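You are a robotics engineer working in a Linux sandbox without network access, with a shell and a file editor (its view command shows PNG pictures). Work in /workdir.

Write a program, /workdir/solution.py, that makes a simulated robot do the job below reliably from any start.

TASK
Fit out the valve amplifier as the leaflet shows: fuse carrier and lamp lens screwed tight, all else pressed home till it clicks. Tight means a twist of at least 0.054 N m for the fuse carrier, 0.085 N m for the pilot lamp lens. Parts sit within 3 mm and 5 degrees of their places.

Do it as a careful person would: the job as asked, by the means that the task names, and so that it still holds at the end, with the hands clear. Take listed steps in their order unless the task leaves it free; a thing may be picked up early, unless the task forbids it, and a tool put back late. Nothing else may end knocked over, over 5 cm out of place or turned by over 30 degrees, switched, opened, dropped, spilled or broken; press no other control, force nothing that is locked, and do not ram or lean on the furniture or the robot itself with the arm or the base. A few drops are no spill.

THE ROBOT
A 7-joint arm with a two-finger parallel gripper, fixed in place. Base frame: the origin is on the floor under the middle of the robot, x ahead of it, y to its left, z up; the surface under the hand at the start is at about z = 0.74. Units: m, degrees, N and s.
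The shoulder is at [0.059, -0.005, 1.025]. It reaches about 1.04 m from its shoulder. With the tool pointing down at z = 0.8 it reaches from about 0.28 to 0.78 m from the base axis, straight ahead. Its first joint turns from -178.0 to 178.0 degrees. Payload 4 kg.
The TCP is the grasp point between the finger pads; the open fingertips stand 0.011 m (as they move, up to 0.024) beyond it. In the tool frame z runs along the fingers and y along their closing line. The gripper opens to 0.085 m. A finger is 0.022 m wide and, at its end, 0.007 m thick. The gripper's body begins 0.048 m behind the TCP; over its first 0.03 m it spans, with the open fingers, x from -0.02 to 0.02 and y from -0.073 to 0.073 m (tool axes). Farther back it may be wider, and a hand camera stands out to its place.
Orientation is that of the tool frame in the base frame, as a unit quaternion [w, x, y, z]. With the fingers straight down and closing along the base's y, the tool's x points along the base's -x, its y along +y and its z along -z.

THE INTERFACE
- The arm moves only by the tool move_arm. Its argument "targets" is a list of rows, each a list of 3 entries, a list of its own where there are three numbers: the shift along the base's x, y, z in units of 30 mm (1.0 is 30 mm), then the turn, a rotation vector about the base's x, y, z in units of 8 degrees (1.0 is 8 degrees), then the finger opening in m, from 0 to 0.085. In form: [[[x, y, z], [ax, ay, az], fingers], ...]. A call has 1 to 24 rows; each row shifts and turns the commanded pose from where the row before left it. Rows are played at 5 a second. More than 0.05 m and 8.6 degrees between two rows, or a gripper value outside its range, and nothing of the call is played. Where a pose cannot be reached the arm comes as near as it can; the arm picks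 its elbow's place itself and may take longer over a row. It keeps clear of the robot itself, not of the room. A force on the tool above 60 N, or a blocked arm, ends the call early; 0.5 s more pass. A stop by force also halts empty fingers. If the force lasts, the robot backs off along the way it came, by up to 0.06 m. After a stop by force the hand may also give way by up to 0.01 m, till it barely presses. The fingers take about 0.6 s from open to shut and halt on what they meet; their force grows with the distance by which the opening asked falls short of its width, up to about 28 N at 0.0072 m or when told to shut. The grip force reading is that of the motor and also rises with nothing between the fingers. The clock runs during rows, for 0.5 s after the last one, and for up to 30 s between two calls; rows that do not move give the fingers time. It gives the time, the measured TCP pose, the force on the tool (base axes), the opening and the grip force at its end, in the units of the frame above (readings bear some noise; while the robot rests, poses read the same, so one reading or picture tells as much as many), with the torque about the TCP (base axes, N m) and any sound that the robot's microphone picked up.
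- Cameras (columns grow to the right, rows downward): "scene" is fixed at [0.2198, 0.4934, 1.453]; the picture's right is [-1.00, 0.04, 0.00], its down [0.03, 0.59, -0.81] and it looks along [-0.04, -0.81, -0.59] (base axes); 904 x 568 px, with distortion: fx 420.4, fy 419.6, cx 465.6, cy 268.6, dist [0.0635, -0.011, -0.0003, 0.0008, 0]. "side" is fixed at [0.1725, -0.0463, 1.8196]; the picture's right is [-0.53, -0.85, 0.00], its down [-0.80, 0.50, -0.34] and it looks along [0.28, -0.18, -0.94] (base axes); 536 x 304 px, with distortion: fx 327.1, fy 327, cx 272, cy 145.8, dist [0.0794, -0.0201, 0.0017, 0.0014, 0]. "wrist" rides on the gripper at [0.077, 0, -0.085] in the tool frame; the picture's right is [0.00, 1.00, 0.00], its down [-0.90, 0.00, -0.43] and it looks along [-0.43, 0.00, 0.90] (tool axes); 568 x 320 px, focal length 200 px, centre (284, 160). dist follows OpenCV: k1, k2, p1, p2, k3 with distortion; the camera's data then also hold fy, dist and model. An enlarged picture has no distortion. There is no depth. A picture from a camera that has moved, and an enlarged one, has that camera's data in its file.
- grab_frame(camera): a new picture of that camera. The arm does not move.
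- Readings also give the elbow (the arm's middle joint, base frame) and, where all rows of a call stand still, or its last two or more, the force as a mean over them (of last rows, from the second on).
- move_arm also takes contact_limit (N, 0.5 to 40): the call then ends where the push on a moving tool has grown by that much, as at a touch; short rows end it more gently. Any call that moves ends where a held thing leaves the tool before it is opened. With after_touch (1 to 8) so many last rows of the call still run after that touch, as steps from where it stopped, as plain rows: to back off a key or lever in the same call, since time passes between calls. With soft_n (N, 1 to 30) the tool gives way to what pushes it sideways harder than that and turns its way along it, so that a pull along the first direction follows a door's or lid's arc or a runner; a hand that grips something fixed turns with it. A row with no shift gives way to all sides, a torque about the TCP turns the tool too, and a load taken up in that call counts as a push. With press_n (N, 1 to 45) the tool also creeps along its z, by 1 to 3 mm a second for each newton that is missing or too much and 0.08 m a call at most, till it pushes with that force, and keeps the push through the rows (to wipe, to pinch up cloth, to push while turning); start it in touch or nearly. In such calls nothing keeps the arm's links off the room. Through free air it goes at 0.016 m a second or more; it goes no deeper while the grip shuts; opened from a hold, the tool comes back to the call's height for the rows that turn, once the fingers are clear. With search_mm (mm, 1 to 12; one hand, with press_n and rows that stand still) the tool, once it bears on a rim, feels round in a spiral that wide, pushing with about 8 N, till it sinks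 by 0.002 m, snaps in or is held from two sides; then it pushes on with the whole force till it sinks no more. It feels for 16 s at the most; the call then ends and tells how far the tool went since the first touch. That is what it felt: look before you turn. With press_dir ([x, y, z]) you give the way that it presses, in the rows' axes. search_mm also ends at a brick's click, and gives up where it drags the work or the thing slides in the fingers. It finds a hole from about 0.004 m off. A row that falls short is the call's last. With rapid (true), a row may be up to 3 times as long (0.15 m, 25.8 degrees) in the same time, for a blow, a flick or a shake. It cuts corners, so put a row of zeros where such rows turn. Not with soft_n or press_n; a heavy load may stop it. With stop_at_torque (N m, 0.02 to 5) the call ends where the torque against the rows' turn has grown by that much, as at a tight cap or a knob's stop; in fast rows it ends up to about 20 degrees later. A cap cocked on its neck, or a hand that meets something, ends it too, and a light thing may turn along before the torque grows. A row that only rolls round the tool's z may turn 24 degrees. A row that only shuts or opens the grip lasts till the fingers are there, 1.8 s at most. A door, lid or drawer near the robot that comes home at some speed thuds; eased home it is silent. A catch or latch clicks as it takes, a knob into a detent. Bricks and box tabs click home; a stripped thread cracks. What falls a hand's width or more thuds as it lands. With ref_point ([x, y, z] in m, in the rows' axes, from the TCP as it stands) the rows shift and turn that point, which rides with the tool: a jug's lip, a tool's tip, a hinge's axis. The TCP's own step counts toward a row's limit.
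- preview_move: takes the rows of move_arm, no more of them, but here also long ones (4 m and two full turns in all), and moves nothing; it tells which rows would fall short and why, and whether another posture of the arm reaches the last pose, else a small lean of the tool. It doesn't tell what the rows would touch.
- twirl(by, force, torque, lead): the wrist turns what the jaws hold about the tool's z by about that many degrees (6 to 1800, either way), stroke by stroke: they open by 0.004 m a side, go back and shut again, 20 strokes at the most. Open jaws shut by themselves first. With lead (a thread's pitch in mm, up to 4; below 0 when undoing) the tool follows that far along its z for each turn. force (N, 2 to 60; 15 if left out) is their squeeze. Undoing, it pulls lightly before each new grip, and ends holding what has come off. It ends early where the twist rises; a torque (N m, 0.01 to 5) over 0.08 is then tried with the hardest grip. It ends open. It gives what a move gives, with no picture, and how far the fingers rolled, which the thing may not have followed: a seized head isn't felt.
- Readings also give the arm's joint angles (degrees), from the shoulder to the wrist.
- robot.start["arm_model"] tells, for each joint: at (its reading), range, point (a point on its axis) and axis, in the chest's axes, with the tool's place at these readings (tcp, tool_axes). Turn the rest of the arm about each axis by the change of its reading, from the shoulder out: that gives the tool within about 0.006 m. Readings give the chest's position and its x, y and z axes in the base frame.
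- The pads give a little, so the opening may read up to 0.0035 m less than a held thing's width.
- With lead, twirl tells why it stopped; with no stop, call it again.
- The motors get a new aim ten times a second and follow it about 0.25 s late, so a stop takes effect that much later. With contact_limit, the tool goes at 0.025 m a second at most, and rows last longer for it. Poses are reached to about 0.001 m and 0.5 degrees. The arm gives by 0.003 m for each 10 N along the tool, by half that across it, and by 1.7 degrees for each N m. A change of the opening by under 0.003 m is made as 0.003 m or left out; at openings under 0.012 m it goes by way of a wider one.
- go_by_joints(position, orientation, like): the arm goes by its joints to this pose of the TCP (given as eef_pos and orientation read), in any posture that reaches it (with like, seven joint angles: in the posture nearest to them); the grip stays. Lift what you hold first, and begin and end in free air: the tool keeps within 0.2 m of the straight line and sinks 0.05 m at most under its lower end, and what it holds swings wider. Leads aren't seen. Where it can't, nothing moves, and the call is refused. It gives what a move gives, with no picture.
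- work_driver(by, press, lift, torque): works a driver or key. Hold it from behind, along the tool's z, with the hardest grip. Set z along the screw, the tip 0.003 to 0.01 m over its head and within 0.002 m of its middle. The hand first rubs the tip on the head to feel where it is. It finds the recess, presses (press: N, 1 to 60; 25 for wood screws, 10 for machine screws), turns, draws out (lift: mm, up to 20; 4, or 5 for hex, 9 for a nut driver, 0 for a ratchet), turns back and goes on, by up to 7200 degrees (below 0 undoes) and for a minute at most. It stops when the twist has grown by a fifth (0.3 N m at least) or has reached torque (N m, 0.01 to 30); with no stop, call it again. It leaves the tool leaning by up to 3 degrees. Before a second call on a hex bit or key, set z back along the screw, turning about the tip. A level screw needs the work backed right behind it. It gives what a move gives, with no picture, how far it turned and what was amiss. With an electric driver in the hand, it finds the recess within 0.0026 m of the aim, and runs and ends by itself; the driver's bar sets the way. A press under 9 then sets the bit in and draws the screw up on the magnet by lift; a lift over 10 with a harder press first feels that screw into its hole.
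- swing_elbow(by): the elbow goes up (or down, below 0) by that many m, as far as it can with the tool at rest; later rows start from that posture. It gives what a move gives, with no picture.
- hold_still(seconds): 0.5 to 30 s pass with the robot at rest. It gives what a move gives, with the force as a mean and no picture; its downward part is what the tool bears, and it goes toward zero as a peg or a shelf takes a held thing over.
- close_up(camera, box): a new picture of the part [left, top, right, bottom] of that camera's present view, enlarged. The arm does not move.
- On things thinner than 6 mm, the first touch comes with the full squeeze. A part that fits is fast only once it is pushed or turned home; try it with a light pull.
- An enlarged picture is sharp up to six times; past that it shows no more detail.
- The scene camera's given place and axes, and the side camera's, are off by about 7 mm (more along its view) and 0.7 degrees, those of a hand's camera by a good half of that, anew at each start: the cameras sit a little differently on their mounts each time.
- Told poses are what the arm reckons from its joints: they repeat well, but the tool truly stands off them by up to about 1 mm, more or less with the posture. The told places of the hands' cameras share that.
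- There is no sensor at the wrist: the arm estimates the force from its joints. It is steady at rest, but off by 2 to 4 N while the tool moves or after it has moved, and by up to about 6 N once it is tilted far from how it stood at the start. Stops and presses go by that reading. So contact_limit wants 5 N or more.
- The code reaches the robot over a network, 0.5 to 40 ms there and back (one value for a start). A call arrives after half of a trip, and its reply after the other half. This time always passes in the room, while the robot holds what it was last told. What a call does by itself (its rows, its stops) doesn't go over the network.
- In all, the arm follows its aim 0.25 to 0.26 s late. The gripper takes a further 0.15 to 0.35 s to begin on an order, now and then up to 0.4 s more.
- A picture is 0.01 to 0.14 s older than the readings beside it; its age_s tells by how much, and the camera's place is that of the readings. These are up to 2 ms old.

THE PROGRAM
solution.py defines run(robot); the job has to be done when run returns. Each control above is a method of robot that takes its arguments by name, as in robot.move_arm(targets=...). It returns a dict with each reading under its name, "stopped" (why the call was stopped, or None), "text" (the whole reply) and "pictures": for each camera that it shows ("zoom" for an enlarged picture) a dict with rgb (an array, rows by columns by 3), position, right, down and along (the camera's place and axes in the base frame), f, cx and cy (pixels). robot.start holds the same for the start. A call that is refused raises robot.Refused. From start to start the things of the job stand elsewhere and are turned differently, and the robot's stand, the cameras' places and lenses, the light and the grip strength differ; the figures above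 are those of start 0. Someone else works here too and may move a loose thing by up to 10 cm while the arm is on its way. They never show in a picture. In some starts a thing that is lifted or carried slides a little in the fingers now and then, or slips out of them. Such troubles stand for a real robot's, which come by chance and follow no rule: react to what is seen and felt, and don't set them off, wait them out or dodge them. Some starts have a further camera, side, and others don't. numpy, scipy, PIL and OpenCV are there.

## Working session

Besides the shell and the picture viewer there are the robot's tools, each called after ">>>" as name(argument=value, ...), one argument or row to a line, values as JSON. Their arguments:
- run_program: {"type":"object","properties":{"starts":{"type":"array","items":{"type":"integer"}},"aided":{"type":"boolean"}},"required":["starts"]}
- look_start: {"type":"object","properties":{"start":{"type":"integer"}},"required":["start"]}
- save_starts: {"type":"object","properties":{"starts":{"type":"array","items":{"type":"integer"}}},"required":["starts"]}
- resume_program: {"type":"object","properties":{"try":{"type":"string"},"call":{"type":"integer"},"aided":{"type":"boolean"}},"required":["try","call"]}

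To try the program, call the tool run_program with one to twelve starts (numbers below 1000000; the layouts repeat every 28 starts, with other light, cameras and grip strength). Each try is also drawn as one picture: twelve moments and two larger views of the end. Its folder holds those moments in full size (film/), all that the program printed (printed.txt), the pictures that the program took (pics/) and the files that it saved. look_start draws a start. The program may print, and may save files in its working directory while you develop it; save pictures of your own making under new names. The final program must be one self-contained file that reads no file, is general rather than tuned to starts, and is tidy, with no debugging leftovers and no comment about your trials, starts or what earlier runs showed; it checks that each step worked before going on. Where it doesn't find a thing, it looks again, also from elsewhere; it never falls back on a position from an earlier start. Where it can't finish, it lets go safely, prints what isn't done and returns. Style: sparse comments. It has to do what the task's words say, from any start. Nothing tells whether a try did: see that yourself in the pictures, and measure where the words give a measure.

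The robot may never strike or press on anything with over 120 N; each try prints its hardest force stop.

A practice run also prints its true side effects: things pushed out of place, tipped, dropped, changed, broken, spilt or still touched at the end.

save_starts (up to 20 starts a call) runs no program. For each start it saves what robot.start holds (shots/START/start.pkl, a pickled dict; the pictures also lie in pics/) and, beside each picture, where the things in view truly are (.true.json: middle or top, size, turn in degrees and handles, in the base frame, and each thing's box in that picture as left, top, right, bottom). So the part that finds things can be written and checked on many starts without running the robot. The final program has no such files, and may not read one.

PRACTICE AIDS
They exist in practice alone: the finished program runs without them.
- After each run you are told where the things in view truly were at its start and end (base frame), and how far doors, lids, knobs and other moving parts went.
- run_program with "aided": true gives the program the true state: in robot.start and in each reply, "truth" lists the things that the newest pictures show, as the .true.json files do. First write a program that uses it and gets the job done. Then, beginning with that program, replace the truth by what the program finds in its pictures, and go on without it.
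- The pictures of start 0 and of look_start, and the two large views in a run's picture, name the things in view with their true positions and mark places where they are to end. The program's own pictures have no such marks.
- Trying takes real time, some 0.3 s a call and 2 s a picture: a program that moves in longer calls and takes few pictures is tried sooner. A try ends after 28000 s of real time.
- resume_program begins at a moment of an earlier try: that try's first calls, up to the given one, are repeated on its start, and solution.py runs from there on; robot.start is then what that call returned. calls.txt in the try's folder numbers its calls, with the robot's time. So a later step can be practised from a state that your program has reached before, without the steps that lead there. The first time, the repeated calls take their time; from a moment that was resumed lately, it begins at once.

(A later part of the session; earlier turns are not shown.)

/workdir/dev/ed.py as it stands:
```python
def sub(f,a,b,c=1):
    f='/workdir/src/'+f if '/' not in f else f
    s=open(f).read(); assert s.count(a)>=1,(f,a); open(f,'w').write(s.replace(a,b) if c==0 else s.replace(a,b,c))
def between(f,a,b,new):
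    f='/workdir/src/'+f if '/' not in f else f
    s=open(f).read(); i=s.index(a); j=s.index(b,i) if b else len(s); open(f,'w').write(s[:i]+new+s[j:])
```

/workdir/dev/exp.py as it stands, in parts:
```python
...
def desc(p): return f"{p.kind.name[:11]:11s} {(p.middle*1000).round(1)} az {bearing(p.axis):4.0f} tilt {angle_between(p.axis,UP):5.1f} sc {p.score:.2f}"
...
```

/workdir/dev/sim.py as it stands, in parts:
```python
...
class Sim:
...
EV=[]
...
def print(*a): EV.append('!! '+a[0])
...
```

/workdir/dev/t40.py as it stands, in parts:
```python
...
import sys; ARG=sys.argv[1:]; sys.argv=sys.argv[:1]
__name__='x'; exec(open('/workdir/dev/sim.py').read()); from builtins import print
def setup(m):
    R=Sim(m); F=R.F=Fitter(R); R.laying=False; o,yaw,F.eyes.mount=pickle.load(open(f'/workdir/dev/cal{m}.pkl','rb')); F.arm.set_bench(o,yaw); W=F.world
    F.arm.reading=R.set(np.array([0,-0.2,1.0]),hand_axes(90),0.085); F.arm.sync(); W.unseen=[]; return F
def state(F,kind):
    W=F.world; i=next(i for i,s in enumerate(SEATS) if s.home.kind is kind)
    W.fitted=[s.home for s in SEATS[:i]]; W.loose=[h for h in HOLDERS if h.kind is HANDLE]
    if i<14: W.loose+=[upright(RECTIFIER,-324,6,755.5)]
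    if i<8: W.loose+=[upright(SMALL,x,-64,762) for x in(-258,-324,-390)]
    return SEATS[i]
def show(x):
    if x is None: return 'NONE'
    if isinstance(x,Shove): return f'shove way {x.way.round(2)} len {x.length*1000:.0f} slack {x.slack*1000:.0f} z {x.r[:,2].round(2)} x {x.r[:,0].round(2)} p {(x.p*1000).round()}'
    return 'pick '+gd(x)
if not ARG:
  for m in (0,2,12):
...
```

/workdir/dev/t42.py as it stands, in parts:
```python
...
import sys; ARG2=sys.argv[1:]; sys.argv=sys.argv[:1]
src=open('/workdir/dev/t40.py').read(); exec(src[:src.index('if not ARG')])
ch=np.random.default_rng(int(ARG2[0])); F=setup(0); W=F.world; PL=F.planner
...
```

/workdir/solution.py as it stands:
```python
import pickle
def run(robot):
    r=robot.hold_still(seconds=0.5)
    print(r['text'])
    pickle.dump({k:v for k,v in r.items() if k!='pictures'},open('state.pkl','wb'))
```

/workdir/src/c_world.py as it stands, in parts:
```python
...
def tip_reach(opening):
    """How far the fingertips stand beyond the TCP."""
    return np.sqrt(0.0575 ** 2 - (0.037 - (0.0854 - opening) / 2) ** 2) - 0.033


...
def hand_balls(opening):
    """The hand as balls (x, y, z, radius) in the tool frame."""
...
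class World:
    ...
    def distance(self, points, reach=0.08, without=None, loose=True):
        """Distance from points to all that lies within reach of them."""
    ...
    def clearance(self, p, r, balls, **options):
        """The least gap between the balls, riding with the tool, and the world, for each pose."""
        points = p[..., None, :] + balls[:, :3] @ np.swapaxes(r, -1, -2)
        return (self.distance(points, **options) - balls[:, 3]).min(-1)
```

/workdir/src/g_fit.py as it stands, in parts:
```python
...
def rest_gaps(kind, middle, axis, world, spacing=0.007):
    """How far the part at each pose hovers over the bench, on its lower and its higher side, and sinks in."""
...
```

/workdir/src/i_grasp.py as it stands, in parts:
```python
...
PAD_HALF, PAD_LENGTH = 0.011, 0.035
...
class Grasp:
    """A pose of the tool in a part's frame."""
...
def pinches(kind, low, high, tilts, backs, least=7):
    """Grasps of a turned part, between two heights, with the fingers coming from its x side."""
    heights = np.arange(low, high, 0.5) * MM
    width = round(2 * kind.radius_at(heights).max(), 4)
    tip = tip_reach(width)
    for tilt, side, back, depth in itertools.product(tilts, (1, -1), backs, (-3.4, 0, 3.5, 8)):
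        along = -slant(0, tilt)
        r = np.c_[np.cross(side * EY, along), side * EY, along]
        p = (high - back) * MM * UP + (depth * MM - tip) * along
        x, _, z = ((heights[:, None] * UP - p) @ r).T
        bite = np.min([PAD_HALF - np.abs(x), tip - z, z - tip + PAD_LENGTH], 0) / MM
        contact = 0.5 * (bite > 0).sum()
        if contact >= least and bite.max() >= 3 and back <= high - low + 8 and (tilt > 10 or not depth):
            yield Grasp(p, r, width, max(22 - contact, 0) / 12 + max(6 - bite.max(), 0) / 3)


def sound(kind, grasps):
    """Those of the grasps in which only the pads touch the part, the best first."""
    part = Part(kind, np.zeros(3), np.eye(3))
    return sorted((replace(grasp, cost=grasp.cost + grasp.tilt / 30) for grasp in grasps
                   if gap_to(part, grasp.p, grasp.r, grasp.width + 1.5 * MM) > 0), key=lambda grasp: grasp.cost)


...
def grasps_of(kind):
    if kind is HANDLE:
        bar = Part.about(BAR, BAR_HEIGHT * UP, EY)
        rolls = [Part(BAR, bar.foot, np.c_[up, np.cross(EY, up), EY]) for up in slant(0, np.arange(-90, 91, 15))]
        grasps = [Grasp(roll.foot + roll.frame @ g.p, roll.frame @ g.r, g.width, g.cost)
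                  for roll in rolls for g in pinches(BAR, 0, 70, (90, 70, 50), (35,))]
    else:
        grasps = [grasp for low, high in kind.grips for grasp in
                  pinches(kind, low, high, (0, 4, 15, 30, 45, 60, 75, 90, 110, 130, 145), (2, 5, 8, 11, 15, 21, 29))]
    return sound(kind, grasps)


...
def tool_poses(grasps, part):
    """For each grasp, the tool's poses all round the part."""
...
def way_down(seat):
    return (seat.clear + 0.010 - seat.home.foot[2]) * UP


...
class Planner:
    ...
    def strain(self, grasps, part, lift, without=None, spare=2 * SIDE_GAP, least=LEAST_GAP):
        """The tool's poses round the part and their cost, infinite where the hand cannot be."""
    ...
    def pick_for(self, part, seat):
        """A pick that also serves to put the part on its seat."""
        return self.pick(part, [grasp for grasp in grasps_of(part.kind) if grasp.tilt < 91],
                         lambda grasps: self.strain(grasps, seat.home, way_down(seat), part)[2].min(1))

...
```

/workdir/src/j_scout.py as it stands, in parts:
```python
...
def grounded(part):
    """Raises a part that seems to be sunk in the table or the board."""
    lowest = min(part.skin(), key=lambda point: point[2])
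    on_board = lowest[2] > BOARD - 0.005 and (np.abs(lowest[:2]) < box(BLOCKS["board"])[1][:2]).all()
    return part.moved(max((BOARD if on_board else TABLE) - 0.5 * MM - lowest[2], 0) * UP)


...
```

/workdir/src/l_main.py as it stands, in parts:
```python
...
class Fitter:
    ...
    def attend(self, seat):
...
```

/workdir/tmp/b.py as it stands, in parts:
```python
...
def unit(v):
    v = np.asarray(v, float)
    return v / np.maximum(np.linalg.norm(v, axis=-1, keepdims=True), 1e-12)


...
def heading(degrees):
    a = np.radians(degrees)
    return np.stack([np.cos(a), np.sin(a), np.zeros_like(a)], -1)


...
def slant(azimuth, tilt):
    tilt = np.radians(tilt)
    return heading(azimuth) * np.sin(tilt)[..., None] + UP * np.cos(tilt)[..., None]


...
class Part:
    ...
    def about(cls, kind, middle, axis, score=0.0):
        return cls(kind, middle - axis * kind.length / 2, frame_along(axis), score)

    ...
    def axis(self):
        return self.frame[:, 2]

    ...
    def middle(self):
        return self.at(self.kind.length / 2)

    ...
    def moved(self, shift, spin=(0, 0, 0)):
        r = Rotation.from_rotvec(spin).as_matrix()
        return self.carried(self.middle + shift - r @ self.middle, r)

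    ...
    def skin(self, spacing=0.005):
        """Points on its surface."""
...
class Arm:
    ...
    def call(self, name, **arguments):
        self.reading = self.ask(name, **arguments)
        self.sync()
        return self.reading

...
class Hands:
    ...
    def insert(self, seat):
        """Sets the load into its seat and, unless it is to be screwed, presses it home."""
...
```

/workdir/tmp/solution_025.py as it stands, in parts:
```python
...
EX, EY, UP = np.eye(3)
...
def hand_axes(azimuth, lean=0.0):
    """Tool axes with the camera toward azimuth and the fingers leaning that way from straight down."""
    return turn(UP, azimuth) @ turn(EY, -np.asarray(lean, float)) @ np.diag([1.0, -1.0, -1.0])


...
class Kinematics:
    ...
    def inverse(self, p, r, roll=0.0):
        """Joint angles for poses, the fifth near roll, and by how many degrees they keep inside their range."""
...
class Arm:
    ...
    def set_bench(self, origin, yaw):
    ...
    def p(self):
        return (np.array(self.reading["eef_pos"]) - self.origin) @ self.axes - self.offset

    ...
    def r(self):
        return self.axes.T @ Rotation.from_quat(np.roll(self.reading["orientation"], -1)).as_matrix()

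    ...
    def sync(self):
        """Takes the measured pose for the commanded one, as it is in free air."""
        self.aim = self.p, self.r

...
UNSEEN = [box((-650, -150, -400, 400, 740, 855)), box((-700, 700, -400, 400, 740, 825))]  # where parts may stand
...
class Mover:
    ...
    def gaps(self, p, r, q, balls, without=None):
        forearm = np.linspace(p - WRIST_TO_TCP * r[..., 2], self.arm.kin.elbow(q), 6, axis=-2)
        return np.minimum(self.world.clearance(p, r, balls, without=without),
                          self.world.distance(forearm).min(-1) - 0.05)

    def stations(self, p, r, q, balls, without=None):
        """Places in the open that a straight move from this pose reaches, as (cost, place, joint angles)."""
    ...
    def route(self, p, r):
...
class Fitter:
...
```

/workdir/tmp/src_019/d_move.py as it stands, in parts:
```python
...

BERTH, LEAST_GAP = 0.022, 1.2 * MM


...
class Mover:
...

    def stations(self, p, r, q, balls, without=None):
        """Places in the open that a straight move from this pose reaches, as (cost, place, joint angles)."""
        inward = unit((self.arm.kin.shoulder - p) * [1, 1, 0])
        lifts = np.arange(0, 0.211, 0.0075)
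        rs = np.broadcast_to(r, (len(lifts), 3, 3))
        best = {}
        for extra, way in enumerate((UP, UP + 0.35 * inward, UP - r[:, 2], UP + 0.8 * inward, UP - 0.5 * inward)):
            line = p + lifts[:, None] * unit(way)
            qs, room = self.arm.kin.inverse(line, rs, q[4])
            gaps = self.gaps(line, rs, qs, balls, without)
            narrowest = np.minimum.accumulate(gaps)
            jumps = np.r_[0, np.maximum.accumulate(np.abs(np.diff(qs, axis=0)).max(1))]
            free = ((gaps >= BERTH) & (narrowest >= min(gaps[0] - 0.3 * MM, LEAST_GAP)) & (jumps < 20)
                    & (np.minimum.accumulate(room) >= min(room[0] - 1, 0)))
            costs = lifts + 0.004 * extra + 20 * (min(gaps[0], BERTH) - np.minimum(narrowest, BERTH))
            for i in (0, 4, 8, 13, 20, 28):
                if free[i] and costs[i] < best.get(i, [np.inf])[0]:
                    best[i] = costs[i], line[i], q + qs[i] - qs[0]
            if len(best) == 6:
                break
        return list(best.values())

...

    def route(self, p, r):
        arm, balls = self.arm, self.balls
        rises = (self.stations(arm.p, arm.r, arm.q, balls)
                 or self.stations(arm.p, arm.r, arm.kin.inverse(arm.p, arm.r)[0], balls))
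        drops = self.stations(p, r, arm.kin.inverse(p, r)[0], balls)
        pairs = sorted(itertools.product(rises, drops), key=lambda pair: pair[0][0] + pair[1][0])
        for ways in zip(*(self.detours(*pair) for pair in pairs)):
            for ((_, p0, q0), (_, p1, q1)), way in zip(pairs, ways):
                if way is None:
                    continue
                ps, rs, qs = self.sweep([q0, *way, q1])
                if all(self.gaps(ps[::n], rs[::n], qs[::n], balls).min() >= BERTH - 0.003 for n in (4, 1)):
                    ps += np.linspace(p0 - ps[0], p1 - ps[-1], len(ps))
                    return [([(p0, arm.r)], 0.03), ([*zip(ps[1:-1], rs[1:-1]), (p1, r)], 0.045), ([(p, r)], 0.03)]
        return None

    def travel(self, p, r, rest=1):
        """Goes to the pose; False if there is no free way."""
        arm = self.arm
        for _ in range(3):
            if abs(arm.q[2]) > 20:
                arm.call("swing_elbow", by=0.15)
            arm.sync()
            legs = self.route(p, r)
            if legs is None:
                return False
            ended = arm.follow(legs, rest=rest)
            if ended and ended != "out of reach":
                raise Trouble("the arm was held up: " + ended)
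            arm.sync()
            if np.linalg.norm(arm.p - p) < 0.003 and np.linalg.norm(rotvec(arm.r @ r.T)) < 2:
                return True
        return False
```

```bash
cd /workdir && cp tmp/solution_025.py solution.py && cat > dev/t43.py <<'EOF'
import sys; sys.argv=sys.argv[:1]
src=open('/workdir/dev/t40.py').read(); exec(src[:src.index('if not ARG')])
R=Sim(20); F=R.F=Fitter(R); A=F.arm; W=F.world; M=F.mover
A.set_bench(np.array([0.5106,-0.4184,0.0007]),-134.94); A.reading=R.rd=pickle.load(open('runs/026_start76/state.pkl','rb')); A.sync(); R.laying=False
print(A.p,A.r[:,2],A.q,A.kin.inverse(A.p,A.r),A.kin.inverse(A.p,A.r,A.q[4]))
for un in (UNSEEN,[]):
    W.unseen=un
    print('gap',M.gaps(A.p[None],A.r[None],A.q[None],M.balls))
    for q in (A.q,A.kin.inverse(A.p,A.r)[0]): print([(round(c,3),p.round(3),q.round()) for c,p,q in M.stations(A.p,A.r,q,M.balls)])
    print(M.route(np.array([0,-0.2,1.0]),hand_axes(90)) is not None)
line=A.p+np.arange(0,0.211,0.015)[:,None]*UP; rs=np.broadcast_to(A.r,(len(line),3,3)); q,room=A.kin.inverse(line,rs,A.q[4]); W.unseen=UNSEEN
for a,b,c in zip(q,room,M.gaps(line,rs,q,M.balls)): print(a.round(),b.round(),c.round(3))
EOF
python3 dev/t43.py
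```

```text
[-0.3345 -0.3653  0.835 ] [-0.2973  0.1662 -0.9402] [  21.4   26.    17.4  126.8  -52.3   13.4 -122.3] (array([   8.3046,   25.7036,    0.    ,  126.2449,  -17.2274,    8.6817, -156.6507]), np.float64(6.349271865646955)) (array([   8.3046,   25.7036,    0.    ,  126.2449,  -17.2274,    8.6817, -156.6507]), np.float64(6.349271865646955))
gap [-0.046]
[]
[]
False
gap [0.03]
[(np.float64(0.0), array([-0.334, -0.365,  0.835]), array([  21.,   26.,   17.,  127.,  -52.,   13., -122.])), (np.float64(0.034), array([-0.326, -0.371,  0.863]), array([  21.,   21.,   17.,  127.,  -46.,   18., -129.]))]
[(np.float64(0.0), array([-0.334, -0.365,  0.835]), array([   8.,   26.,    0.,  126.,  -17.,    9., -157.])), (np.float64(0.034), array([-0.326, -0.371,  0.863]), array([   8.,   21.,    0.,  126.,  -11.,   14., -163.]))]
True
[   8.   26.    0.  126.  -17.    9. -157.] 6.0 -0.046
[   8.   24.    0.  125.  -13.   12. -161.] 2.0 -0.031
[   8.   21.    0.  124.  -10.   15. -164.] -1.0 -0.016
[   8.   19.    0.  123.   -8.   18. -166.] -3.0 -0.001
[   8.   18.    0.  122.   -7.   21. -167.] -4.0 0.014
[   8.   16.    0.  121.   -6.   24. -168.] -5.0 0.029
[   8.   14.    0.  119.   -6.   27. -169.] -6.0 0.03
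[   8.   13.    0.  118.   -5.   30. -169.] -6.0 0.03
[   8.   11.    0.  116.   -5.   33. -170.] -7.0 0.03
[   8.   10.    0.  115.   -4.   36. -170.] -7.0 0.03
[   8.    9.    0.  113.   -4.   39. -170.] -7.0 0.03
[   8.    7.    0.  111.   -4.   42. -171.] -8.0 0.03
[   8.    6.    0.  109.   -4.   45. -171.] -8.0 0.03
[   8.    6.    0.  107.   -3.   47. -171.] -8.0 0.03
[   8.    5.    0.  105.   -3.   50. -172.] -9.0 0.03
```

```bash
cd /workdir && python3 - <<'EOF'
import sys; sys.path.insert(0,'dev')
from ed import *
sub('d_move.py','''    def stations(self, p, r, q, balls, without=None):
        """Places in the open that a straight move from this pose reaches, as (cost, place, joint angles)."""
        inward = unit((self.arm.kin.shoulder - p) * [1, 1, 0])
''','''    def ways_up(self, p, r):
        inward = unit((self.arm.kin.shoulder - p) * [1, 1, 0])
        return unit([UP, UP + 0.35 * inward, UP - r[:, 2], UP + 0.8 * inward, UP - 0.5 * inward])

    def stations(self, p, r, q, balls, without=None):
        """Places in the open that a straight move from this pose reaches, as (cost, place, joint angles)."""
''')
sub('d_move.py','''        for extra, way in enumerate((UP, UP + 0.35 * inward, UP - r[:, 2], UP + 0.8 * inward, UP - 0.5 * inward)):
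            line = p + lifts[:, None] * unit(way)
''','''        for extra, way in enumerate(self.ways_up(p, r)):
            line = p + lifts[:, None] * way
''')
between('d_move.py','    def route(self','        pairs = sorted','''    def route(self, p, r, drops):
        arm, balls = self.arm, self.balls
        rises = (self.stations(arm.p, arm.r, arm.q, balls)
                 or self.stations(arm.p, arm.r, arm.kin.inverse(arm.p, arm.r)[0], balls))
''')
between('d_move.py','    def travel(self','            ended = arm.follow','''    def back_off(self):
        """Rises, feeling its way, by the roomiest line, even if that takes a joint near to its end."""
        arm = self.arm

        def merit(way):
            line = arm.p + np.linspace(0, 0.1, 15)[:, None] * way
            rs = np.broadcast_to(arm.r, (len(line), 3, 3))
            gaps, room = self.world.clearance(line, rs, self.balls), arm.kin.inverse(line, rs, arm.q[4])[1]
            return min(gaps.min() - min(gaps[0], LEAST_GAP), 0) / MM + min(room.min(), 0) / 10

        arm.line(arm.p + 0.1 * max(self.ways_up(arm.p, arm.r), key=merit), contact_limit=10)

    def travel(self, p, r, rest=1):
        """Goes to the pose; False if there is no free way."""
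        arm = self.arm
        drops = self.stations(p, r, arm.kin.inverse(p, r)[0], self.balls)
        for _ in range(4 if drops else 0):
            if abs(arm.q[2]) > 20:
                arm.call("swing_elbow", by=0.15)
            arm.sync()
            legs = self.route(p, r, drops)
            if legs is None and arm.p[2] < ALOFT:
                self.back_off()
                continue
            if legs is None:
                return False
''')
sub('d_move.py','BERTH, LEAST_GAP = 0.022, 1.2 * MM','BERTH, LEAST_GAP = 0.022, 1.2 * MM\nALOFT = 0.95  # height of the TCP over all that stands on the bench')
EOF
cat > dev/t43.py <<'EOF'
import sys; sys.argv=sys.argv[:1]
src=open('/workdir/dev/t40.py').read(); exec(src[:src.index('if not ARG')])
R=Sim(20); F=R.F=Fitter(R); A=F.arm; W=F.world; M=F.mover
A.set_bench(np.array([0.5106,-0.4184,0.0007]),-134.94); A.reading=R.rd=pickle.load(open('runs/026_start76/state.pkl','rb')); A.sync(); R.laying=False; A.opening=0.03
print(M.travel(np.array([0,-0.2,1.0]),hand_axes(90)),A.p,A.q)
F=setup(0); W=F.world; PL=F.planner; seat=state(F,BULB)
G=[g for g in grasps_of(BULB) if g.tilt<91]; c=PL.strain(G,seat.home,way_down(seat))[2].min(1)
print('at seat',sorted({(round(g.tilt)) for g,x in zip(G,c) if x<np.inf}))
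for dz in (0,0.0005,0.001,0.002):
  for az in (90,-90,0):
    b=Part.about(BULB,np.array([0.1,-0.26,0.746+dz]),heading(az)); W.loose=[b]; d=PL.strain(G,b,0.008*UP,b)[2].min(1)
    print(dz,az,sorted({(round(g.tilt)) for g,x in zip(G,d) if x<np.inf}),'both',int(((c+d)<np.inf).sum()),show(PL.pick_for(b,seat)))
for g,x in zip(G,c):
    if 25<g.tilt<65 and g.r[2,0]>0: 
        tip=g.p+tip_reach(g.width)*g.r[:,2]; print(round(g.tilt),(tip*1000).round(1),round(g.cost,1),round(x,1),end=' | ')
EOF
python3 dev/t43.py
```

```text
True [ 0.  -0.2  1. ] [-41.8743  17.0329   0.      94.8426  -0.      68.1245  -3.0657]
at seat [0, 4, 15, 30]
0 90 [90] both 0 NONE
0 -90 [90] both 0 NONE
0 0 [90] both 0 NONE
0.0005 90 [90] both 0 NONE
0.0005 -90 [90] both 0 NONE
0.0005 0 [45, 90] both 0 NONE
0.001 90 [60, 90] both 0 NONE
0.001 -90 [90] both 0 NONE
0.001 0 [45, 60, 90] both 0 NONE
0.002 90 [60, 75, 90] both 0 NONE
0.002 -90 [90] both 0 NONE
0.002 0 [45, 60, 75, 90] both 0 NONE
30 [-4.   0.  10.1] 1.7 inf | 30 [-4.   0.   7.1] 1.7 inf | 30 [-1.7  0.   8. ] 1.7 inf | 30 [-4.   0.   4.1] 1.7 inf | 30 [0. 0. 7.] 1.7 inf | 30 [-1.7  0.   4. ] 1.7 inf | 30 [-4.   0.   0.1] 1.7 inf | 30 [0. 0. 1.] 1.7 inf | 30 [-1.7  0.  -2. ] 1.7 inf | 30 [-4.   0.  -5.9] 1.7 inf | 30 [-1.7  0.  11. ] 1.8 inf | 30 [1.7 0.  3.9] 1.9 inf | 30 [-4.   0.  13.1] 1.9 inf | 30 [ 0.  0. 11.] 2.0 inf | 30 [1.7 0.  9.9] 2.0 1.2 | 30 [-1.7  0.  14. ] 2.1 1.3 | 30 [ 0.  0. 14.] 2.2 0.9 | 45 [-5.7  0.  14.3] 2.2 inf | 45 [-5.7  0.  11.3] 2.2 inf | 45 [-5.7  0.   8.3] 2.2 inf | 45 [-2.5  0.   8.5] 2.2 inf | 45 [-5.7  0.   5.3] 2.2 inf | 45 [-2.5  0.   4.5] 2.2 inf | 45 [-5.7  0.   1.3] 2.2 inf | 45 [-2.5  0.  11.5] 2.3 inf | 30 [ 1.7  0.  13.9] 2.4 0.5 | 45 [0. 0. 7.] 2.5 inf | 45 [-2.5  0.  14.5] 2.5 inf | 45 [ 0.  0. 11.]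 2.7 inf | 60 [-6.9  0.  16. ] 2.8 inf | 60 [-6.9  0.  13. ] 2.8 inf | 60 [-3.   0.  12.2] 2.8 inf | 60 [-6.9  0.  10. ] 2.8 inf | 60 [-3.   0.   9.2] 2.8 inf | 60 [-6.9  0.   7. ] 2.8 inf | 45 [0. 0. 1.] 2.9 inf | 45 [-2.5  0.  -1.5] 2.9 inf | 45 [-5.7  0.  -4.7] 2.9 inf | 60 [-3.   0.   5.2] 2.9 inf | 60 [-6.9  0.   3. ] 2.9 inf | 45 [ 0.  0. 14.] 2.9 inf | 60 [-3.   0.  15.2] 3.0 inf | 45 [2.4 0.  9.4] 3.3 inf | 45 [2.4 0.  3.4] 3.4 inf | 60 [0. 0. 7.] 3.6 inf | 60 [ 0.  0. 11.] 3.6 inf | 60 [-3.   0.  18.2] 3.7 inf | 60 [ 0.  0. 14.] 4.0 inf | 
```

```bash
cd /workdir && python3 - <<'EOF'
import sys; sys.path.insert(0,'dev')
from ed import *
between('i_grasp.py','    for tilt, side, back, depth in itertools.product(tilts','def sound','''    for tilt, side, back in itertools.product(tilts, (1, -1), backs):
        along = -slant(0, tilt)
        r = np.c_[np.cross(side * EY, along), side * EY, along]
        depths = np.array([-3.4, 0, 3.5, 8] if tilt > 10 else [0]) * MM
        if 20 < tilt < 90:  # with the pads' corner just off the ground that the part lies on
            skimming = (np.array([1.7, 2.5]) * MM - kind.radius - PAD_HALF * along[2]) / along[0]
            depths = np.r_[depths, skimming[skimming < 3.5 * MM]]
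        for depth in depths if back <= high - low + 8 else ():
            p = (high - back) * MM * UP + (depth - tip) * along
            x, _, z = ((heights[:, None] * UP - p) @ r).T
            bite = np.min([PAD_HALF - np.abs(x), tip - z, z - tip + PAD_LENGTH], 0) / MM
            contact = 0.5 * (bite > 0).sum()
            if contact >= least and bite.max() >= 2.5:
                yield Grasp(p, r, width, max(22 - contact, 0) / 12 + max(6 - bite.max(), 0) / 3)


''')
sub('i_grasp.py','''        grasps = [grasp for low, high in kind.grips for grasp in
                  pinches(kind, low, high, (0, 4, 15, 30, 45, 60, 75, 90, 110, 130, 145), (2, 5, 8, 11, 15, 21, 29))]
''','''        tilts, backs = (0, 4, 15, 30, 45, 60, 75, 90, 110, 130, 145), (2, 5, 8, 11, 15, 18, 21, 29)
        grasps = [grasp for low, high in kind.grips for grasp in pinches(kind, low, high, tilts, backs)]
''')
sub('j_scout.py','(BOARD if on_board else TABLE) - 0.5 * MM - lowest[2]','(BOARD if on_board else TABLE) - lowest[2]')
EOF
cat > dev/t44.py <<'EOF'
import sys; sys.argv=sys.argv[:1]
src=open('/workdir/dev/t40.py').read(); exec(src[:src.index('if not ARG')])
print([(k.name,len(grasps_of(k))) for k in (BULB,FUSE,LENS,BLACK_KNOB,SMALL,SHIELD,POWER,RECTIFIER,HANDLE)])
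F=setup(0); W=F.world; PL=F.planner; seat=state(F,BULB)
G=[g for g in grasps_of(BULB) if g.tilt<91]; c=PL.strain(G,seat.home,way_down(seat))[2].min(1)
print('at seat',sorted({(round(g.tilt)) for g,x in zip(G,c) if x<np.inf}))
for tilt in (90,86,94,82,98):
  for az in (90,-90,0,-45):
    b=grounded(Part.about(BULB,np.array([0.1,-0.26,0.7457]),slant(az,tilt))); W.loose=[b]; d=PL.strain(G,b,0.008*UP,b)[2].min(1)
    print(tilt,az,sorted({(round(g.tilt)) for g,x in zip(G,d) if x<np.inf}),'both',int(((c+d)<np.inf).sum()),show(PL.pick_for(b,seat)))
EOF
python3 dev/t44.py
```

```text
[('pilot bulb', 324), ('fuse carrier', 378), ('lamp lens', 362), ('black knob', 60), ('small valve', 518), ('valve shield', 462), ('power valve', 750), ('rectifier', 436), ('handle', 312)]
at seat [0, 4, 15, 30]
90 90 [60, 75, 90] both 0 NONE
90 -90 [90] both 0 NONE
90 0 [45, 60, 75, 90] both 0 NONE
90 -45 [90] both 0 NONE
86 90 [60, 75, 90] both 0 NONE
86 -90 [90] both 0 NONE
86 0 [45, 60, 75, 90] both 0 NONE
86 -45 [75, 90] both 0 NONE
94 90 [75, 90] both 0 NONE
94 -90 [90] both 0 NONE
94 0 [45, 60, 75, 90] both 0 NONE
94 -45 [90] both 0 NONE
82 90 [60, 75, 90] both 0 NONE
82 -90 [75, 90] both 0 NONE
82 0 [45, 60, 75, 90] both 0 NONE
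82 -45 [75, 90] both 0 NONE
98 90 [75, 90] both 0 NONE
98 -90 [90] both 0 NONE
98 0 [60, 75, 90] both 0 NONE
98 -45 [90] both 0 NONE
```

```bash
cd /workdir && cat > dev/t44.py <<'EOF'
import sys; sys.argv=sys.argv[:1]
src=open('/workdir/dev/t40.py').read(); exec(src[:src.index('if not ARG')])
F=setup(0); W=F.world; PL=F.planner; seat=state(F,BULB)
G=[g for g in grasps_of(BULB) if 25<g.tilt<50 and g.r[2,0]>0]
b=Part.about(BULB,np.array([0.1,-0.26,0.746]),heading(0)); W.loose=[]
for g in G:
    tip=g.p+tip_reach(g.width)*g.r[:,2]
    if tip[0]<0.002: continue
    out=[]
    for part in (b,seat.home):
        p,r=(x[0] for x in tool_poses([g],part)); balls=np.vstack([hand_balls(0.012),hand_balls(0.018)]); q,room=F.arm.kin.inverse(p,r)
        d=W.distance(p[:,None]+balls[:,:3]@np.swapaxes(r,1,2))-balls[:,3]; i=np.where(room>0,d.min(1),-1).argmax(); out.append((round(d[i].min()*1000,1),(balls[d[i].argmin()]*1000).round().tolist()))
    print(round(g.tilt),(tip*1000).round(1),round(g.cost,1),out)
EOF
python3 dev/t44.py
```

```text
30 [ 5.2  0.  10.1] 3.1 [(np.float64(-20.5), [82.0, 14.0, -102.0, 24.0]), (np.float64(1.7), [-10.0, 7.0, 24.0, 0.0])]
45 [2.4 0.  6.4] 3.2 [(np.float64(0.8), [10.0, 7.0, 24.0, 0.0]), (np.float64(-4.2), [-10.0, 7.0, 24.0, 0.0])]
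45 [2.4 0.  9.4] 3.3 [(np.float64(0.8), [10.0, 7.0, 24.0, 0.0]), (np.float64(-1.2), [-10.0, 7.0, 24.0, 0.0])]
30 [ 6.   0.  11.4] 3.4 [(np.float64(-19.7), [82.0, 14.0, -102.0, 24.0]), (np.float64(3.1), [-10.0, 7.0, 24.0, 0.0])]
45 [2.4 0.  3.4] 3.4 [(np.float64(0.8), [10.0, 7.0, 24.0, 0.0]), (np.float64(-7.2), [-10.0, 7.0, 24.0, 0.0])]
45 [3.5 0.  7.5] 3.6 [(np.float64(1.9), [10.0, 7.0, 24.0, 0.0]), (np.float64(-3.1), [-10.0, 7.0, 24.0, 0.0])]
45 [ 3.5  0.  10.5] 3.7 [(np.float64(1.9), [10.0, 7.0, 24.0, 0.0]), (np.float64(-0.1), [-10.0, 7.0, 24.0, 0.0])]
45 [3.5 0.  4.5] 3.7 [(np.float64(1.9), [10.0, 7.0, 24.0, 0.0]), (np.float64(-6.1), [-10.0, 7.0, 24.0, 0.0])]
```

```bash
cd /workdir && sed -i 's/g.r\[2,0\]>0/g.r[2,0]<0/; s/for part in (b,seat.home)/for part in (b,Part.about(BULB,b.middle,heading(180)),Part.about(BULB,b.middle,heading(-30)),seat.home)/; s/out.append((round(d\[i\].min()\*1000,1),/out.append((int(room[i]),float(round(d[i].min()*1000,1)),/' dev/t44.py && python3 dev/t44.py | head -3
```

```text
30 [ 5.2  0.  10.1] 3.1 [(14, -2.0, [-10.0, 16.0, 24.0, 0.0]), (16, -2.0, [-10.0, -16.0, 24.0, 0.0]), (19, -5.3, [-10.0, 16.0, 24.0, 0.0]), (45, 1.7, [10.0, 7.0, 24.0, 0.0])]
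45 [2.4 0.  6.4] 3.2 [(22, -3.0, [-10.0, 16.0, 24.0, 0.0]), (1, 0.8, [-10.0, 7.0, 24.0, 0.0]), (9, -3.0, [-10.0, 16.0, 24.0, 0.0]), (35, -4.2, [10.0, 7.0, 24.0, 0.0])]
45 [2.4 0.  9.4] 3.3 [(22, -3.0, [-10.0, 16.0, 24.0, 0.0]), (1, 0.8, [-10.0, 7.0, 24.0, 0.0]), (9, -3.0, [-10.0, 16.0, 24.0, 0.0]), (35, -1.2, [10.0, 7.0, 24.0, 0.0])]
```

```bash
cd /workdir && cat > dev/t45.py <<'EOF'
import sys; sys.argv=sys.argv[:1]
src=open('/workdir/dev/t40.py').read(); exec(src[:src.index('if not ARG')])
for m in (0,2,12,6):
  F=setup(m); W=F.world; PL=F.planner; seat=state(F,BULB); W.loose=[]
  G=[g for g in grasps_of(BULB) if 25<g.tilt<91]; c=PL.strain(G,seat.home,way_down(seat))[2].min(1); G=[g for g,x in zip(G,c) if x<2]
  print(m,F.arm.kin.shoulder,len(G),[(round(g.tilt),round(g.cost,1)) for g in G])
  for x in (-0.3,-0.15,0,0.15,0.3,0.4):
    print('  ',x,[az for az in range(0,360,30) if np.isfinite(PL.strain(G,Part.about(BULB,np.array([x,-0.26,0.746]),heading(az)),0.008*UP)[2]).any()],end='')
  print()
EOF
python3 dev/t45.py; timeout 500 python3 dev/sim.py '[(4,12,5),(6,6,7)]' | grep -i "==\|bulb\|!!" | head -20
```

```text
0 [ 0.122  -0.6142  1.0242] 12 [(30, np.float64(2.0)), (30, np.float64(2.0)), (30, np.float64(2.1)), (30, np.float64(2.1)), (30, np.float64(2.2)), (30, np.float64(2.2)), (30, np.float64(2.4)), (30, np.float64(2.4)), (30, np.float64(3.1)), (30, np.float64(3.1)), (30, np.float64(3.4)), (30, np.float64(3.4))]
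   -0.3 [0, 30, 60, 210, 240, 300]   -0.15 [30, 180, 210]   0 [30, 180]   0.15 [150]   0.3 [0, 120, 150]   0.4 [0, 120, 150, 330]
2 [ 0.0575 -0.6649  1.0244] 12 [(30, np.float64(2.0)), (30, np.float64(2.0)), (30, np.float64(2.1)), (30, np.float64(2.1)), (30, np.float64(2.2)), (30, np.float64(2.2)), (30, np.float64(2.4)), (30, np.float64(2.4)), (30, np.float64(3.1)), (30, np.float64(3.1)), (30, np.float64(3.4)), (30, np.float64(3.4))]
   -0.3 [30, 60, 210, 240, 270]   -0.15 [30, 180, 210]   0 [30, 150, 180]   0.15 [0, 30, 150]   0.3 [0, 120, 150, 330]   0.4 [120, 150, 270, 300, 330]
12 [ 0.0224 -0.6144  1.0246] 12 [(30, np.float64(2.0)), (30, np.float64(2.0)), (30, np.float64(2.1)), (30, np.float64(2.1)), (30, np.float64(2.2)), (30, np.float64(2.2)), (30, np.float64(2.4)), (30, np.float64(2.4)), (30, np.float64(3.1)), (30, np.float64(3.1)), (30, np.float64(3.4)), (30, np.float64(3.4))]
   -0.3 [30, 60, 210, 240, 270]   -0.15 [30, 180]   0 [30]   0.15 [0, 150]   0.3 [0, 120, 150, 330]   0.4 [120, 150, 180, 300, 330]
6 [ 0.0714 -0.6652  1.0242] 12 [(30, np.float64(2.0)), (30, np.float64(2.0)), (30, np.float64(2.1)), (30, np.float64(2.1)), (30, np.float64(2.2)), (30, np.float64(2.2)), (30, np.float64(2.4)), (30, np.float64(2.4)), (30, np.float64(3.1)), (30, np.float64(3.1)), (30, np.float64(3.4)), (30, np.float64(3.4))]
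   -0.3 [30, 60, 210, 240, 270]   -0.15 [30, 180, 210]   0 [30, 150, 180]   0.15 [0, 30, 150]   0.3 [0, 120, 150, 330]   0.4 [120, 150, 270, 300, 330]
== 4 12 5 open 0 cpu 38 motion 693
    grip pilot bulb  [454.9  20.  746. ] az  -71 tilt  90.0 tilt  75 cam- w 12 open 23 lean  15 cost 5.7 
    put pilot bulb  [ 350. -290.  746.] az  -30 tilt  90.0 
    grip pilot bulb  [ 350. -290.  746.] az  -30 tilt  90.0 tilt  30 cam- w 12 open 23 lean  60 cost 5.0 
== 6 6 7 open 0 cpu 25 motion 668
    grip pilot bulb  [339.8 -46.6 759.9] az  -46 tilt  90.0 tilt  30 cam- w 12 open 23 lean  60 cost 5.0 
```

```bash
cd /workdir && cat > dev/t46.py <<'EOF'
"""dry run of one seat with the part in odd poses"""
import sys; ARG2=sys.argv[1:]; sys.argv=sys.argv[:1]
src=open('/workdir/dev/t40.py').read(); import builtins; exec(src[:src.index('if not ARG')].replace('from builtins import print',''))
ch=np.random.default_rng(int(ARG2[0]))
for kind in (BULB,FUSE,LENS,BLACK_KNOB,SMALL,SHIELD,POWER,RECTIFIER):
  for pose in ('down','lie','deck','deck'):
    if pose=='down' and kind not in (FUSE,BLACK_KNOB,SHIELD): continue
    F=setup(int(ch.choice([0,2,12,6]))); W=F.world; seat=state(F,kind); F.open_seats=SEATS[SEATS.index(seat):]; F.stale=False
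    W.loose=[p for p in W.loose if p.kind is not kind]
    while 1:
        m=np.array([ch.uniform(-.17,.17),ch.uniform(-.1,.1),0]) if pose=='deck' else np.array([ch.uniform(-.3,.4),ch.uniform(-.3,-.12),0])
        b=Part.about(kind,m,-UP if pose=='down' else heading(ch.uniform(0,360)),0.3); b=b.moved((0.83-b.skin()[:,2].min())*UP)
        if W.distance(b.skin()).min()<0.001: continue
        while W.distance(b.skin()).min()>0.0003: b=b.moved(-0.5*MM*UP)
        if rest_gaps(kind,b.middle[None],b.axis[None],W)[1][0]<0.007: break
    W.loose.append(b); EV.clear(); t=time.time(); F.attend(seat)
    builtins.print(pose,desc(b)[:-8],'OK' if seat not in F.open_seats else 'FAIL',[e[:3] for e in EV if e[0]!='n'][:8],{e for e in EV if e[0]=='!'} or '',round(time.time()-t),flush=True)
EOF
(timeout 550 python3 dev/t46.py 1 > tmp/mc1.txt 2>&1 &); timeout 550 python3 dev/t46.py 2 > tmp/mc2.txt 2>&1; sleep 20; cut -c1-190 tmp/mc1.txt tmp/mc2.txt
```

```text
lie pilot bulb  [ 365.3 -274.1  745.9] az  -18 tilt  90.0 OK ['gri']  0
deck pilot bulb  [-64.  -15.3 826. ] az  -62 tilt  90.0 OK []  0
deck pilot bulb  [ 16.9 -94.5 809.9] az  -89 tilt  90.0 OK ['gri', 'put', 'gri']  1
down fuse carrie [  76.7 -240.6  761.8] az    0 tilt 180.0 FAIL ['gri', 'put', 'gri', 'put', 'gri', 'put', 'gri', 'put'] {'!! fuse carrier, FUSE: no grasp suits the fuse carrier'} 41
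lie fuse carrie [ -87.8 -218.4  749.1] az   48 tilt  90.0 OK ['put']  2
deck fuse carrie [-32.9 -59.3 813.2] az   94 tilt  90.0 OK ['put']  2
deck fuse carrie [-74.7  -3.  829.1] az   -7 tilt  90.0 OK ['gri']  1
lie lamp lens   [ 373.2 -169.5  754.3] az -165 tilt  90.0 OK ['gri', 'put']  2
deck lamp lens   [ 48.1  70.5 820.6] az -147 tilt  90.0 OK ['gri', 'put']  2
deck lamp lens   [108.7  36.7 816.3] az  -77 tilt  90.0 OK []  1
down black knob  [ 261.7 -265.6  749.5] az    0 tilt 180.0 OK ['gri', 'put']  1
lie black knob  [-242.9 -146.1  765.9] az  -50 tilt  90.0 OK []  1
deck black knob  [ -9.6 -45.2 816. ] az    3 tilt  90.0 OK []  1
deck black knob  [ 49.5  44.  815.9] az  -59 tilt  90.0 OK []  1
lie small valve [-149.3 -184.9  750.4] az  -70 tilt  90.0 OK []  1
deck small valve [134.2 -15.5 816.3] az -148 tilt  90.0 OK []  1
deck small valve [ 59.   83.8 818.9] az  -62 tilt  90.0 OK []  1
down valve shiel [ 319.9 -181.1  770. ] az    0 tilt 180.0 OK ['put']  2
lie valve shiel [ 238.  -261.9  753.9] az  -61 tilt  90.0 OK []  1
deck valve shiel [ 45.3 -23.9 822. ] az  -99 tilt  90.0 OK []  1
deck valve shiel [105.5 -31.6 820.4] az -164 tilt  90.0 OK []  1
lie power valve [-120.2 -286.8  755.8] az   93 tilt  90.0 OK []  1
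deck power valve [ 67.3 -74.3 839.7] az  135 tilt  90.0 OK []  1
deck power valve [-132.7  -59.4  838.4] az  102 tilt  90.0 OK []  2
lie rectifier   [ -80.9 -196.2  759.3] az  -10 tilt  90.0 OK []  1
deck rectifier   [ 93.4  58.2 823.4] az  -87 tilt  90.0 OK []  1
deck rectifier   [142.   37.9 823.4] az -180 tilt  90.0 OK []  1
lie pilot bulb  [ -91.1 -153.4  759.9] az   33 tilt  90.0 OK ['gri', 'put', 'gri']  1
deck pilot bulb  [ 34.   45.7 810. ] az   68 tilt  90.0 OK ['gri', 'put', 'gri']  2
deck pilot bulb  [-76.5  31.5 810. ] az -158 tilt  90.0 OK ['gri', 'put', 'gri']  8
down fuse carrie [-195.  -222.1  761.8] az    0 tilt 180.0 FAIL ['gri', 'put', 'gri', 'put', 'gri', 'put', 'gri', 'put'] {'!! fuse carrier, FUSE: no grasp suits the fuse carrier'} 44
lie fuse carrie [  -4.1 -186.   749.1] az  -12 tilt  90.0 OK []  1
deck fuse carrie [ 62.2 -21.7 815.7] az   67 tilt  90.0 OK ['put']  2
deck fuse carrie [118.7  28.9 813.1] az  146 tilt  90.0 OK ['put']  2
lie lamp lens   [  61.6 -193.2  752.2] az  -50 tilt  90.0 OK []  1
deck lamp lens   [133.4  22.7 816.3] az  -61 tilt  90.0 OK []  1
deck lamp lens   [  7.8 -56.8 816.1] az   36 tilt  90.0 OK ['put']  2
down black knob  [ 191.4 -217.8  749.5] az    0 tilt 180.0 OK ['gri', 'put']  1
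lie black knob  [ 328.4 -149.7  765.4] az  139 tilt  90.0 OK []  0
deck black knob  [148.7  50.1 815.9] az -153 tilt  90.0 OK ['gri', 'put']  2
deck black knob  [ 39.9   1.3 820.4] az  -13 tilt  90.0 OK []  1
lie small valve [ 182.3 -200.1  750.4] az   15 tilt  90.0 OK []  1
deck small valve [-165.6  -40.7  814.4] az    4 tilt  90.0 OK []  1
deck small valve [-18.4 -36.3 824.9] az   18 tilt  90.0 OK []  1
down valve shiel [ -27.3 -234.1  770. ] az    0 tilt 180.0 OK ['put']  2
lie valve shiel [-295.3 -273.4  753.6] az   76 tilt  90.0 OK []  1
deck valve shiel [-149.8  -58.2  817.9] az -157 tilt  90.0 OK []  1
deck valve shiel [ 57.4  80.7 822.3] az  -48 tilt  90.0 OK []  1
lie power valve [ 255.6 -290.5  755.8] az   -8 tilt  90.0 OK []  1
deck power valve [110.2   9.4 822.9] az  -75 tilt  90.0 OK []  1
deck power valve [-168.9   81.4  819.9] az -118 tilt  90.0 OK []  1
lie rectifier   [-119.5 -216.2  759.5] az  -65 tilt  90.0 OK []  1
deck rectifier   [ 67.1 -82.6 840.3] az  169 tilt  90.0 OK []  1
deck rectifier   [-88.  -69.4 840.3] az  141 tilt  90.0 OK []  1
```

```bash
cd /workdir; ls; wc -l src/*; cat dev/cfg.json; ls dev | head -80
```

```text
data
dev
pics
runs
shots
solution.py
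src
start0
tmp
    78 src/a_math.py
   202 src/b_model.py
   167 src/c_arm.py
    99 src/c_world.py
   129 src/d_eyes.py
   116 src/d_move.py
   145 src/e_calib.py
    90 src/f_colour.py
   244 src/g_fit.py
   198 src/h_survey.py
   335 src/i_grasp.py
   136 src/j_scout.py
   225 src/k_hands.py
   127 src/l_main.py
  2291 total
{"cached":0,"limit":4500,"same":4}
L
S
__pycache__
ba0.py
build.py
cal0.pkl
cal1.pkl
cal10.pkl
cal12.pkl
cal13.pkl
cal2.pkl
cal4.pkl
cal6.pkl
cal8.pkl
cal9.pkl
cfg.json
cmp.py
ed.py
exp.py
hooks.py
hooks_base.py
lib0.py
load.py
main.py
meas.py
meas2.py
mon.sh
mont.py
off.py
sim.py
stub.sh
t1.py
t10.py
t11.py
t12.py
t13.py
t14.py
t15.py
t16.py
t17.py
t18.py
t19.py
t2.py
t20.py
t21.py
t22.py
t23.py
t24.py
t25.py
t26.py
t27.py
t28.py
t29.py
t3.py
t30.py
t31.py
t32.py
t33.py
t4.py
t40.py
t41.py
t42.py
t43.py
t44.py
t45.py
t46.py
t5.py
t6.py
t7.py
t8.py
t9.py
t_cal.py
t_cov.py
t_ik.py
t_lay.py
tile.py
```

```bash
cd /workdir; cat src/l_main.py
```

```text
# ---------------------------------------------------------------- the job

ATTEMPTS = 9
FITS_OVER = {LENS: BULB, SHIELD: SMALL}
MISHAPS = Trouble, ValueError, IndexError  # the last two where pictures show too little to work from


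class Fitter:
    def __init__(self, robot):
        self.arm, self.world = Arm(robot), World()
        self.mover = Mover(self.arm, self.world)
        self.eyes = Eyes(self.mover)
        self.scout, self.planner = Scout(self.eyes), Planner(self.mover)
        self.hands = Hands(self.scout, self.planner)
        self.open_seats = list(SEATS)
        self.stale = True

    def parts_for(self, seat):
        """The loose parts that suit the seat; for what is missing it looks again from elsewhere."""
        for surveys in itertools.count():
            parts = [part for part in self.world.loose if part.kind is seat.home.kind]
            if parts and not self.stale or surveys == 3:
                return parts
            if surveys:
                self.scout.change_sides()
            self.scout.survey(self.open_seats)
            self.stale = not surveys and len(self.world.loose) < len(self.open_seats)

    def move_out(self, part, way):
        """Lays a part in the open, or slides it that way; gives it as it should lie then."""
        if way is None:
            raise Trouble(f"the {part.kind.name} is out of the hand's reach")
        if isinstance(way, Shove):
            return self.hands.shove(part, way)
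        self.hands.take(part, way)
        return self.hands.put_down()

    def fetch(self, part, seat):
        """Gets a measured part into the hand, held so that it can go on its seat."""
        planner = self.planner
        for _ in range(6):
            pick = planner.pick_for(part, seat)
            if pick:
                return self.hands.take(part, pick)
            way = planner.way_to_move(part)
            other = None if way else planner.hindrance(part)
            if other:
                other = self.scout.examine(other)
                self.move_out(other, planner.way_to_move(other))
            else:
                part = self.move_out(part, way or planner.shove(part, forced=True))
            part = self.scout.examine(part)
        raise Trouble(f"no grasp suits the {part.kind.name}")

    def choose(self, parts, seat):
        def cost(part):
            if stands_in(part, seat):
                return -1
            pick = self.planner.pick_for(part, seat)
            return pick.cost if pick else 100 - part.score
        return min(parts, key=cost) if len(parts) > 1 else parts[0]

    def fit(self, seat, parts, afresh):
        """Puts one of the parts on the seat; unless afresh, one that already stands in it is only made fast."""
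        arm, hands = self.arm, self.hands
        part, clicked = self.scout.examine(self.choose(parts, seat)), False
        if afresh or not stands_in(part, seat):
            self.fetch(part, seat)
            hands.insert(seat)
            clicked = arm.snapped
            if not seat.torque or hands.grasp.tilt > 6:
                part = hands.let_go()
                if not clicked:
                    part = self.scout.examine(part)
                    if not stands_in(part, seat):
                        raise Trouble("it does not stand in its seat")
        if seat.torque:
            if arm.load is None:
                hands.regrip(part)
            hands.screw(seat)
            part = hands.let_go()
        elif not clicked:
            hands.press_on(part, seat)
        self.world.loose.remove(part)
        self.world.fitted.append(seat.home)
        self.open_seats.remove(seat)

    def free_hand(self):
        if self.arm.load is not None:
            self.arm.play([STILL] * 2)
            seated = any(stands_in(self.hands.held, seat) for seat in self.open_seats)
            self.hands.let_go() if seated else self.hands.put_down()

    def attend(self, seat):
        if any(other.home.kind is FITS_OVER.get(seat.home.kind) and other.label == seat.label
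               for other in self.open_seats):
            return
        self.planner.failed, self.scout.swing = [], 0
        for attempt in range(ATTEMPTS):
            try:
                self.free_hand()
                parts = self.parts_for(seat)
                if parts:
                    self.scout.follow_chassis()
                    self.fit(seat, parts, afresh=attempt % 3 == 2)
                return
            except MISHAPS as trouble:
                print(f"{seat.home.kind.name}, {seat.label}: {trouble}")
                self.scout.change_sides()
                self.stale |= isinstance(trouble, Lost) or attempt % 3 == 2

    def work(self):
        locate_bench(self.arm, self.eyes)
        for seat in SEATS:
            self.attend(seat)
        self.free_hand()
        self.mover.travel(np.array([0, -0.2, 1.0]), hand_axes(90))


def run(robot):
    fitter = Fitter(robot)
    try:
        fitter.work()
    except MISHAPS as trouble:
        print(trouble)
    for seat in fitter.open_seats:
        print(f"not done: {seat.home.kind.name}, {seat.label}")
```

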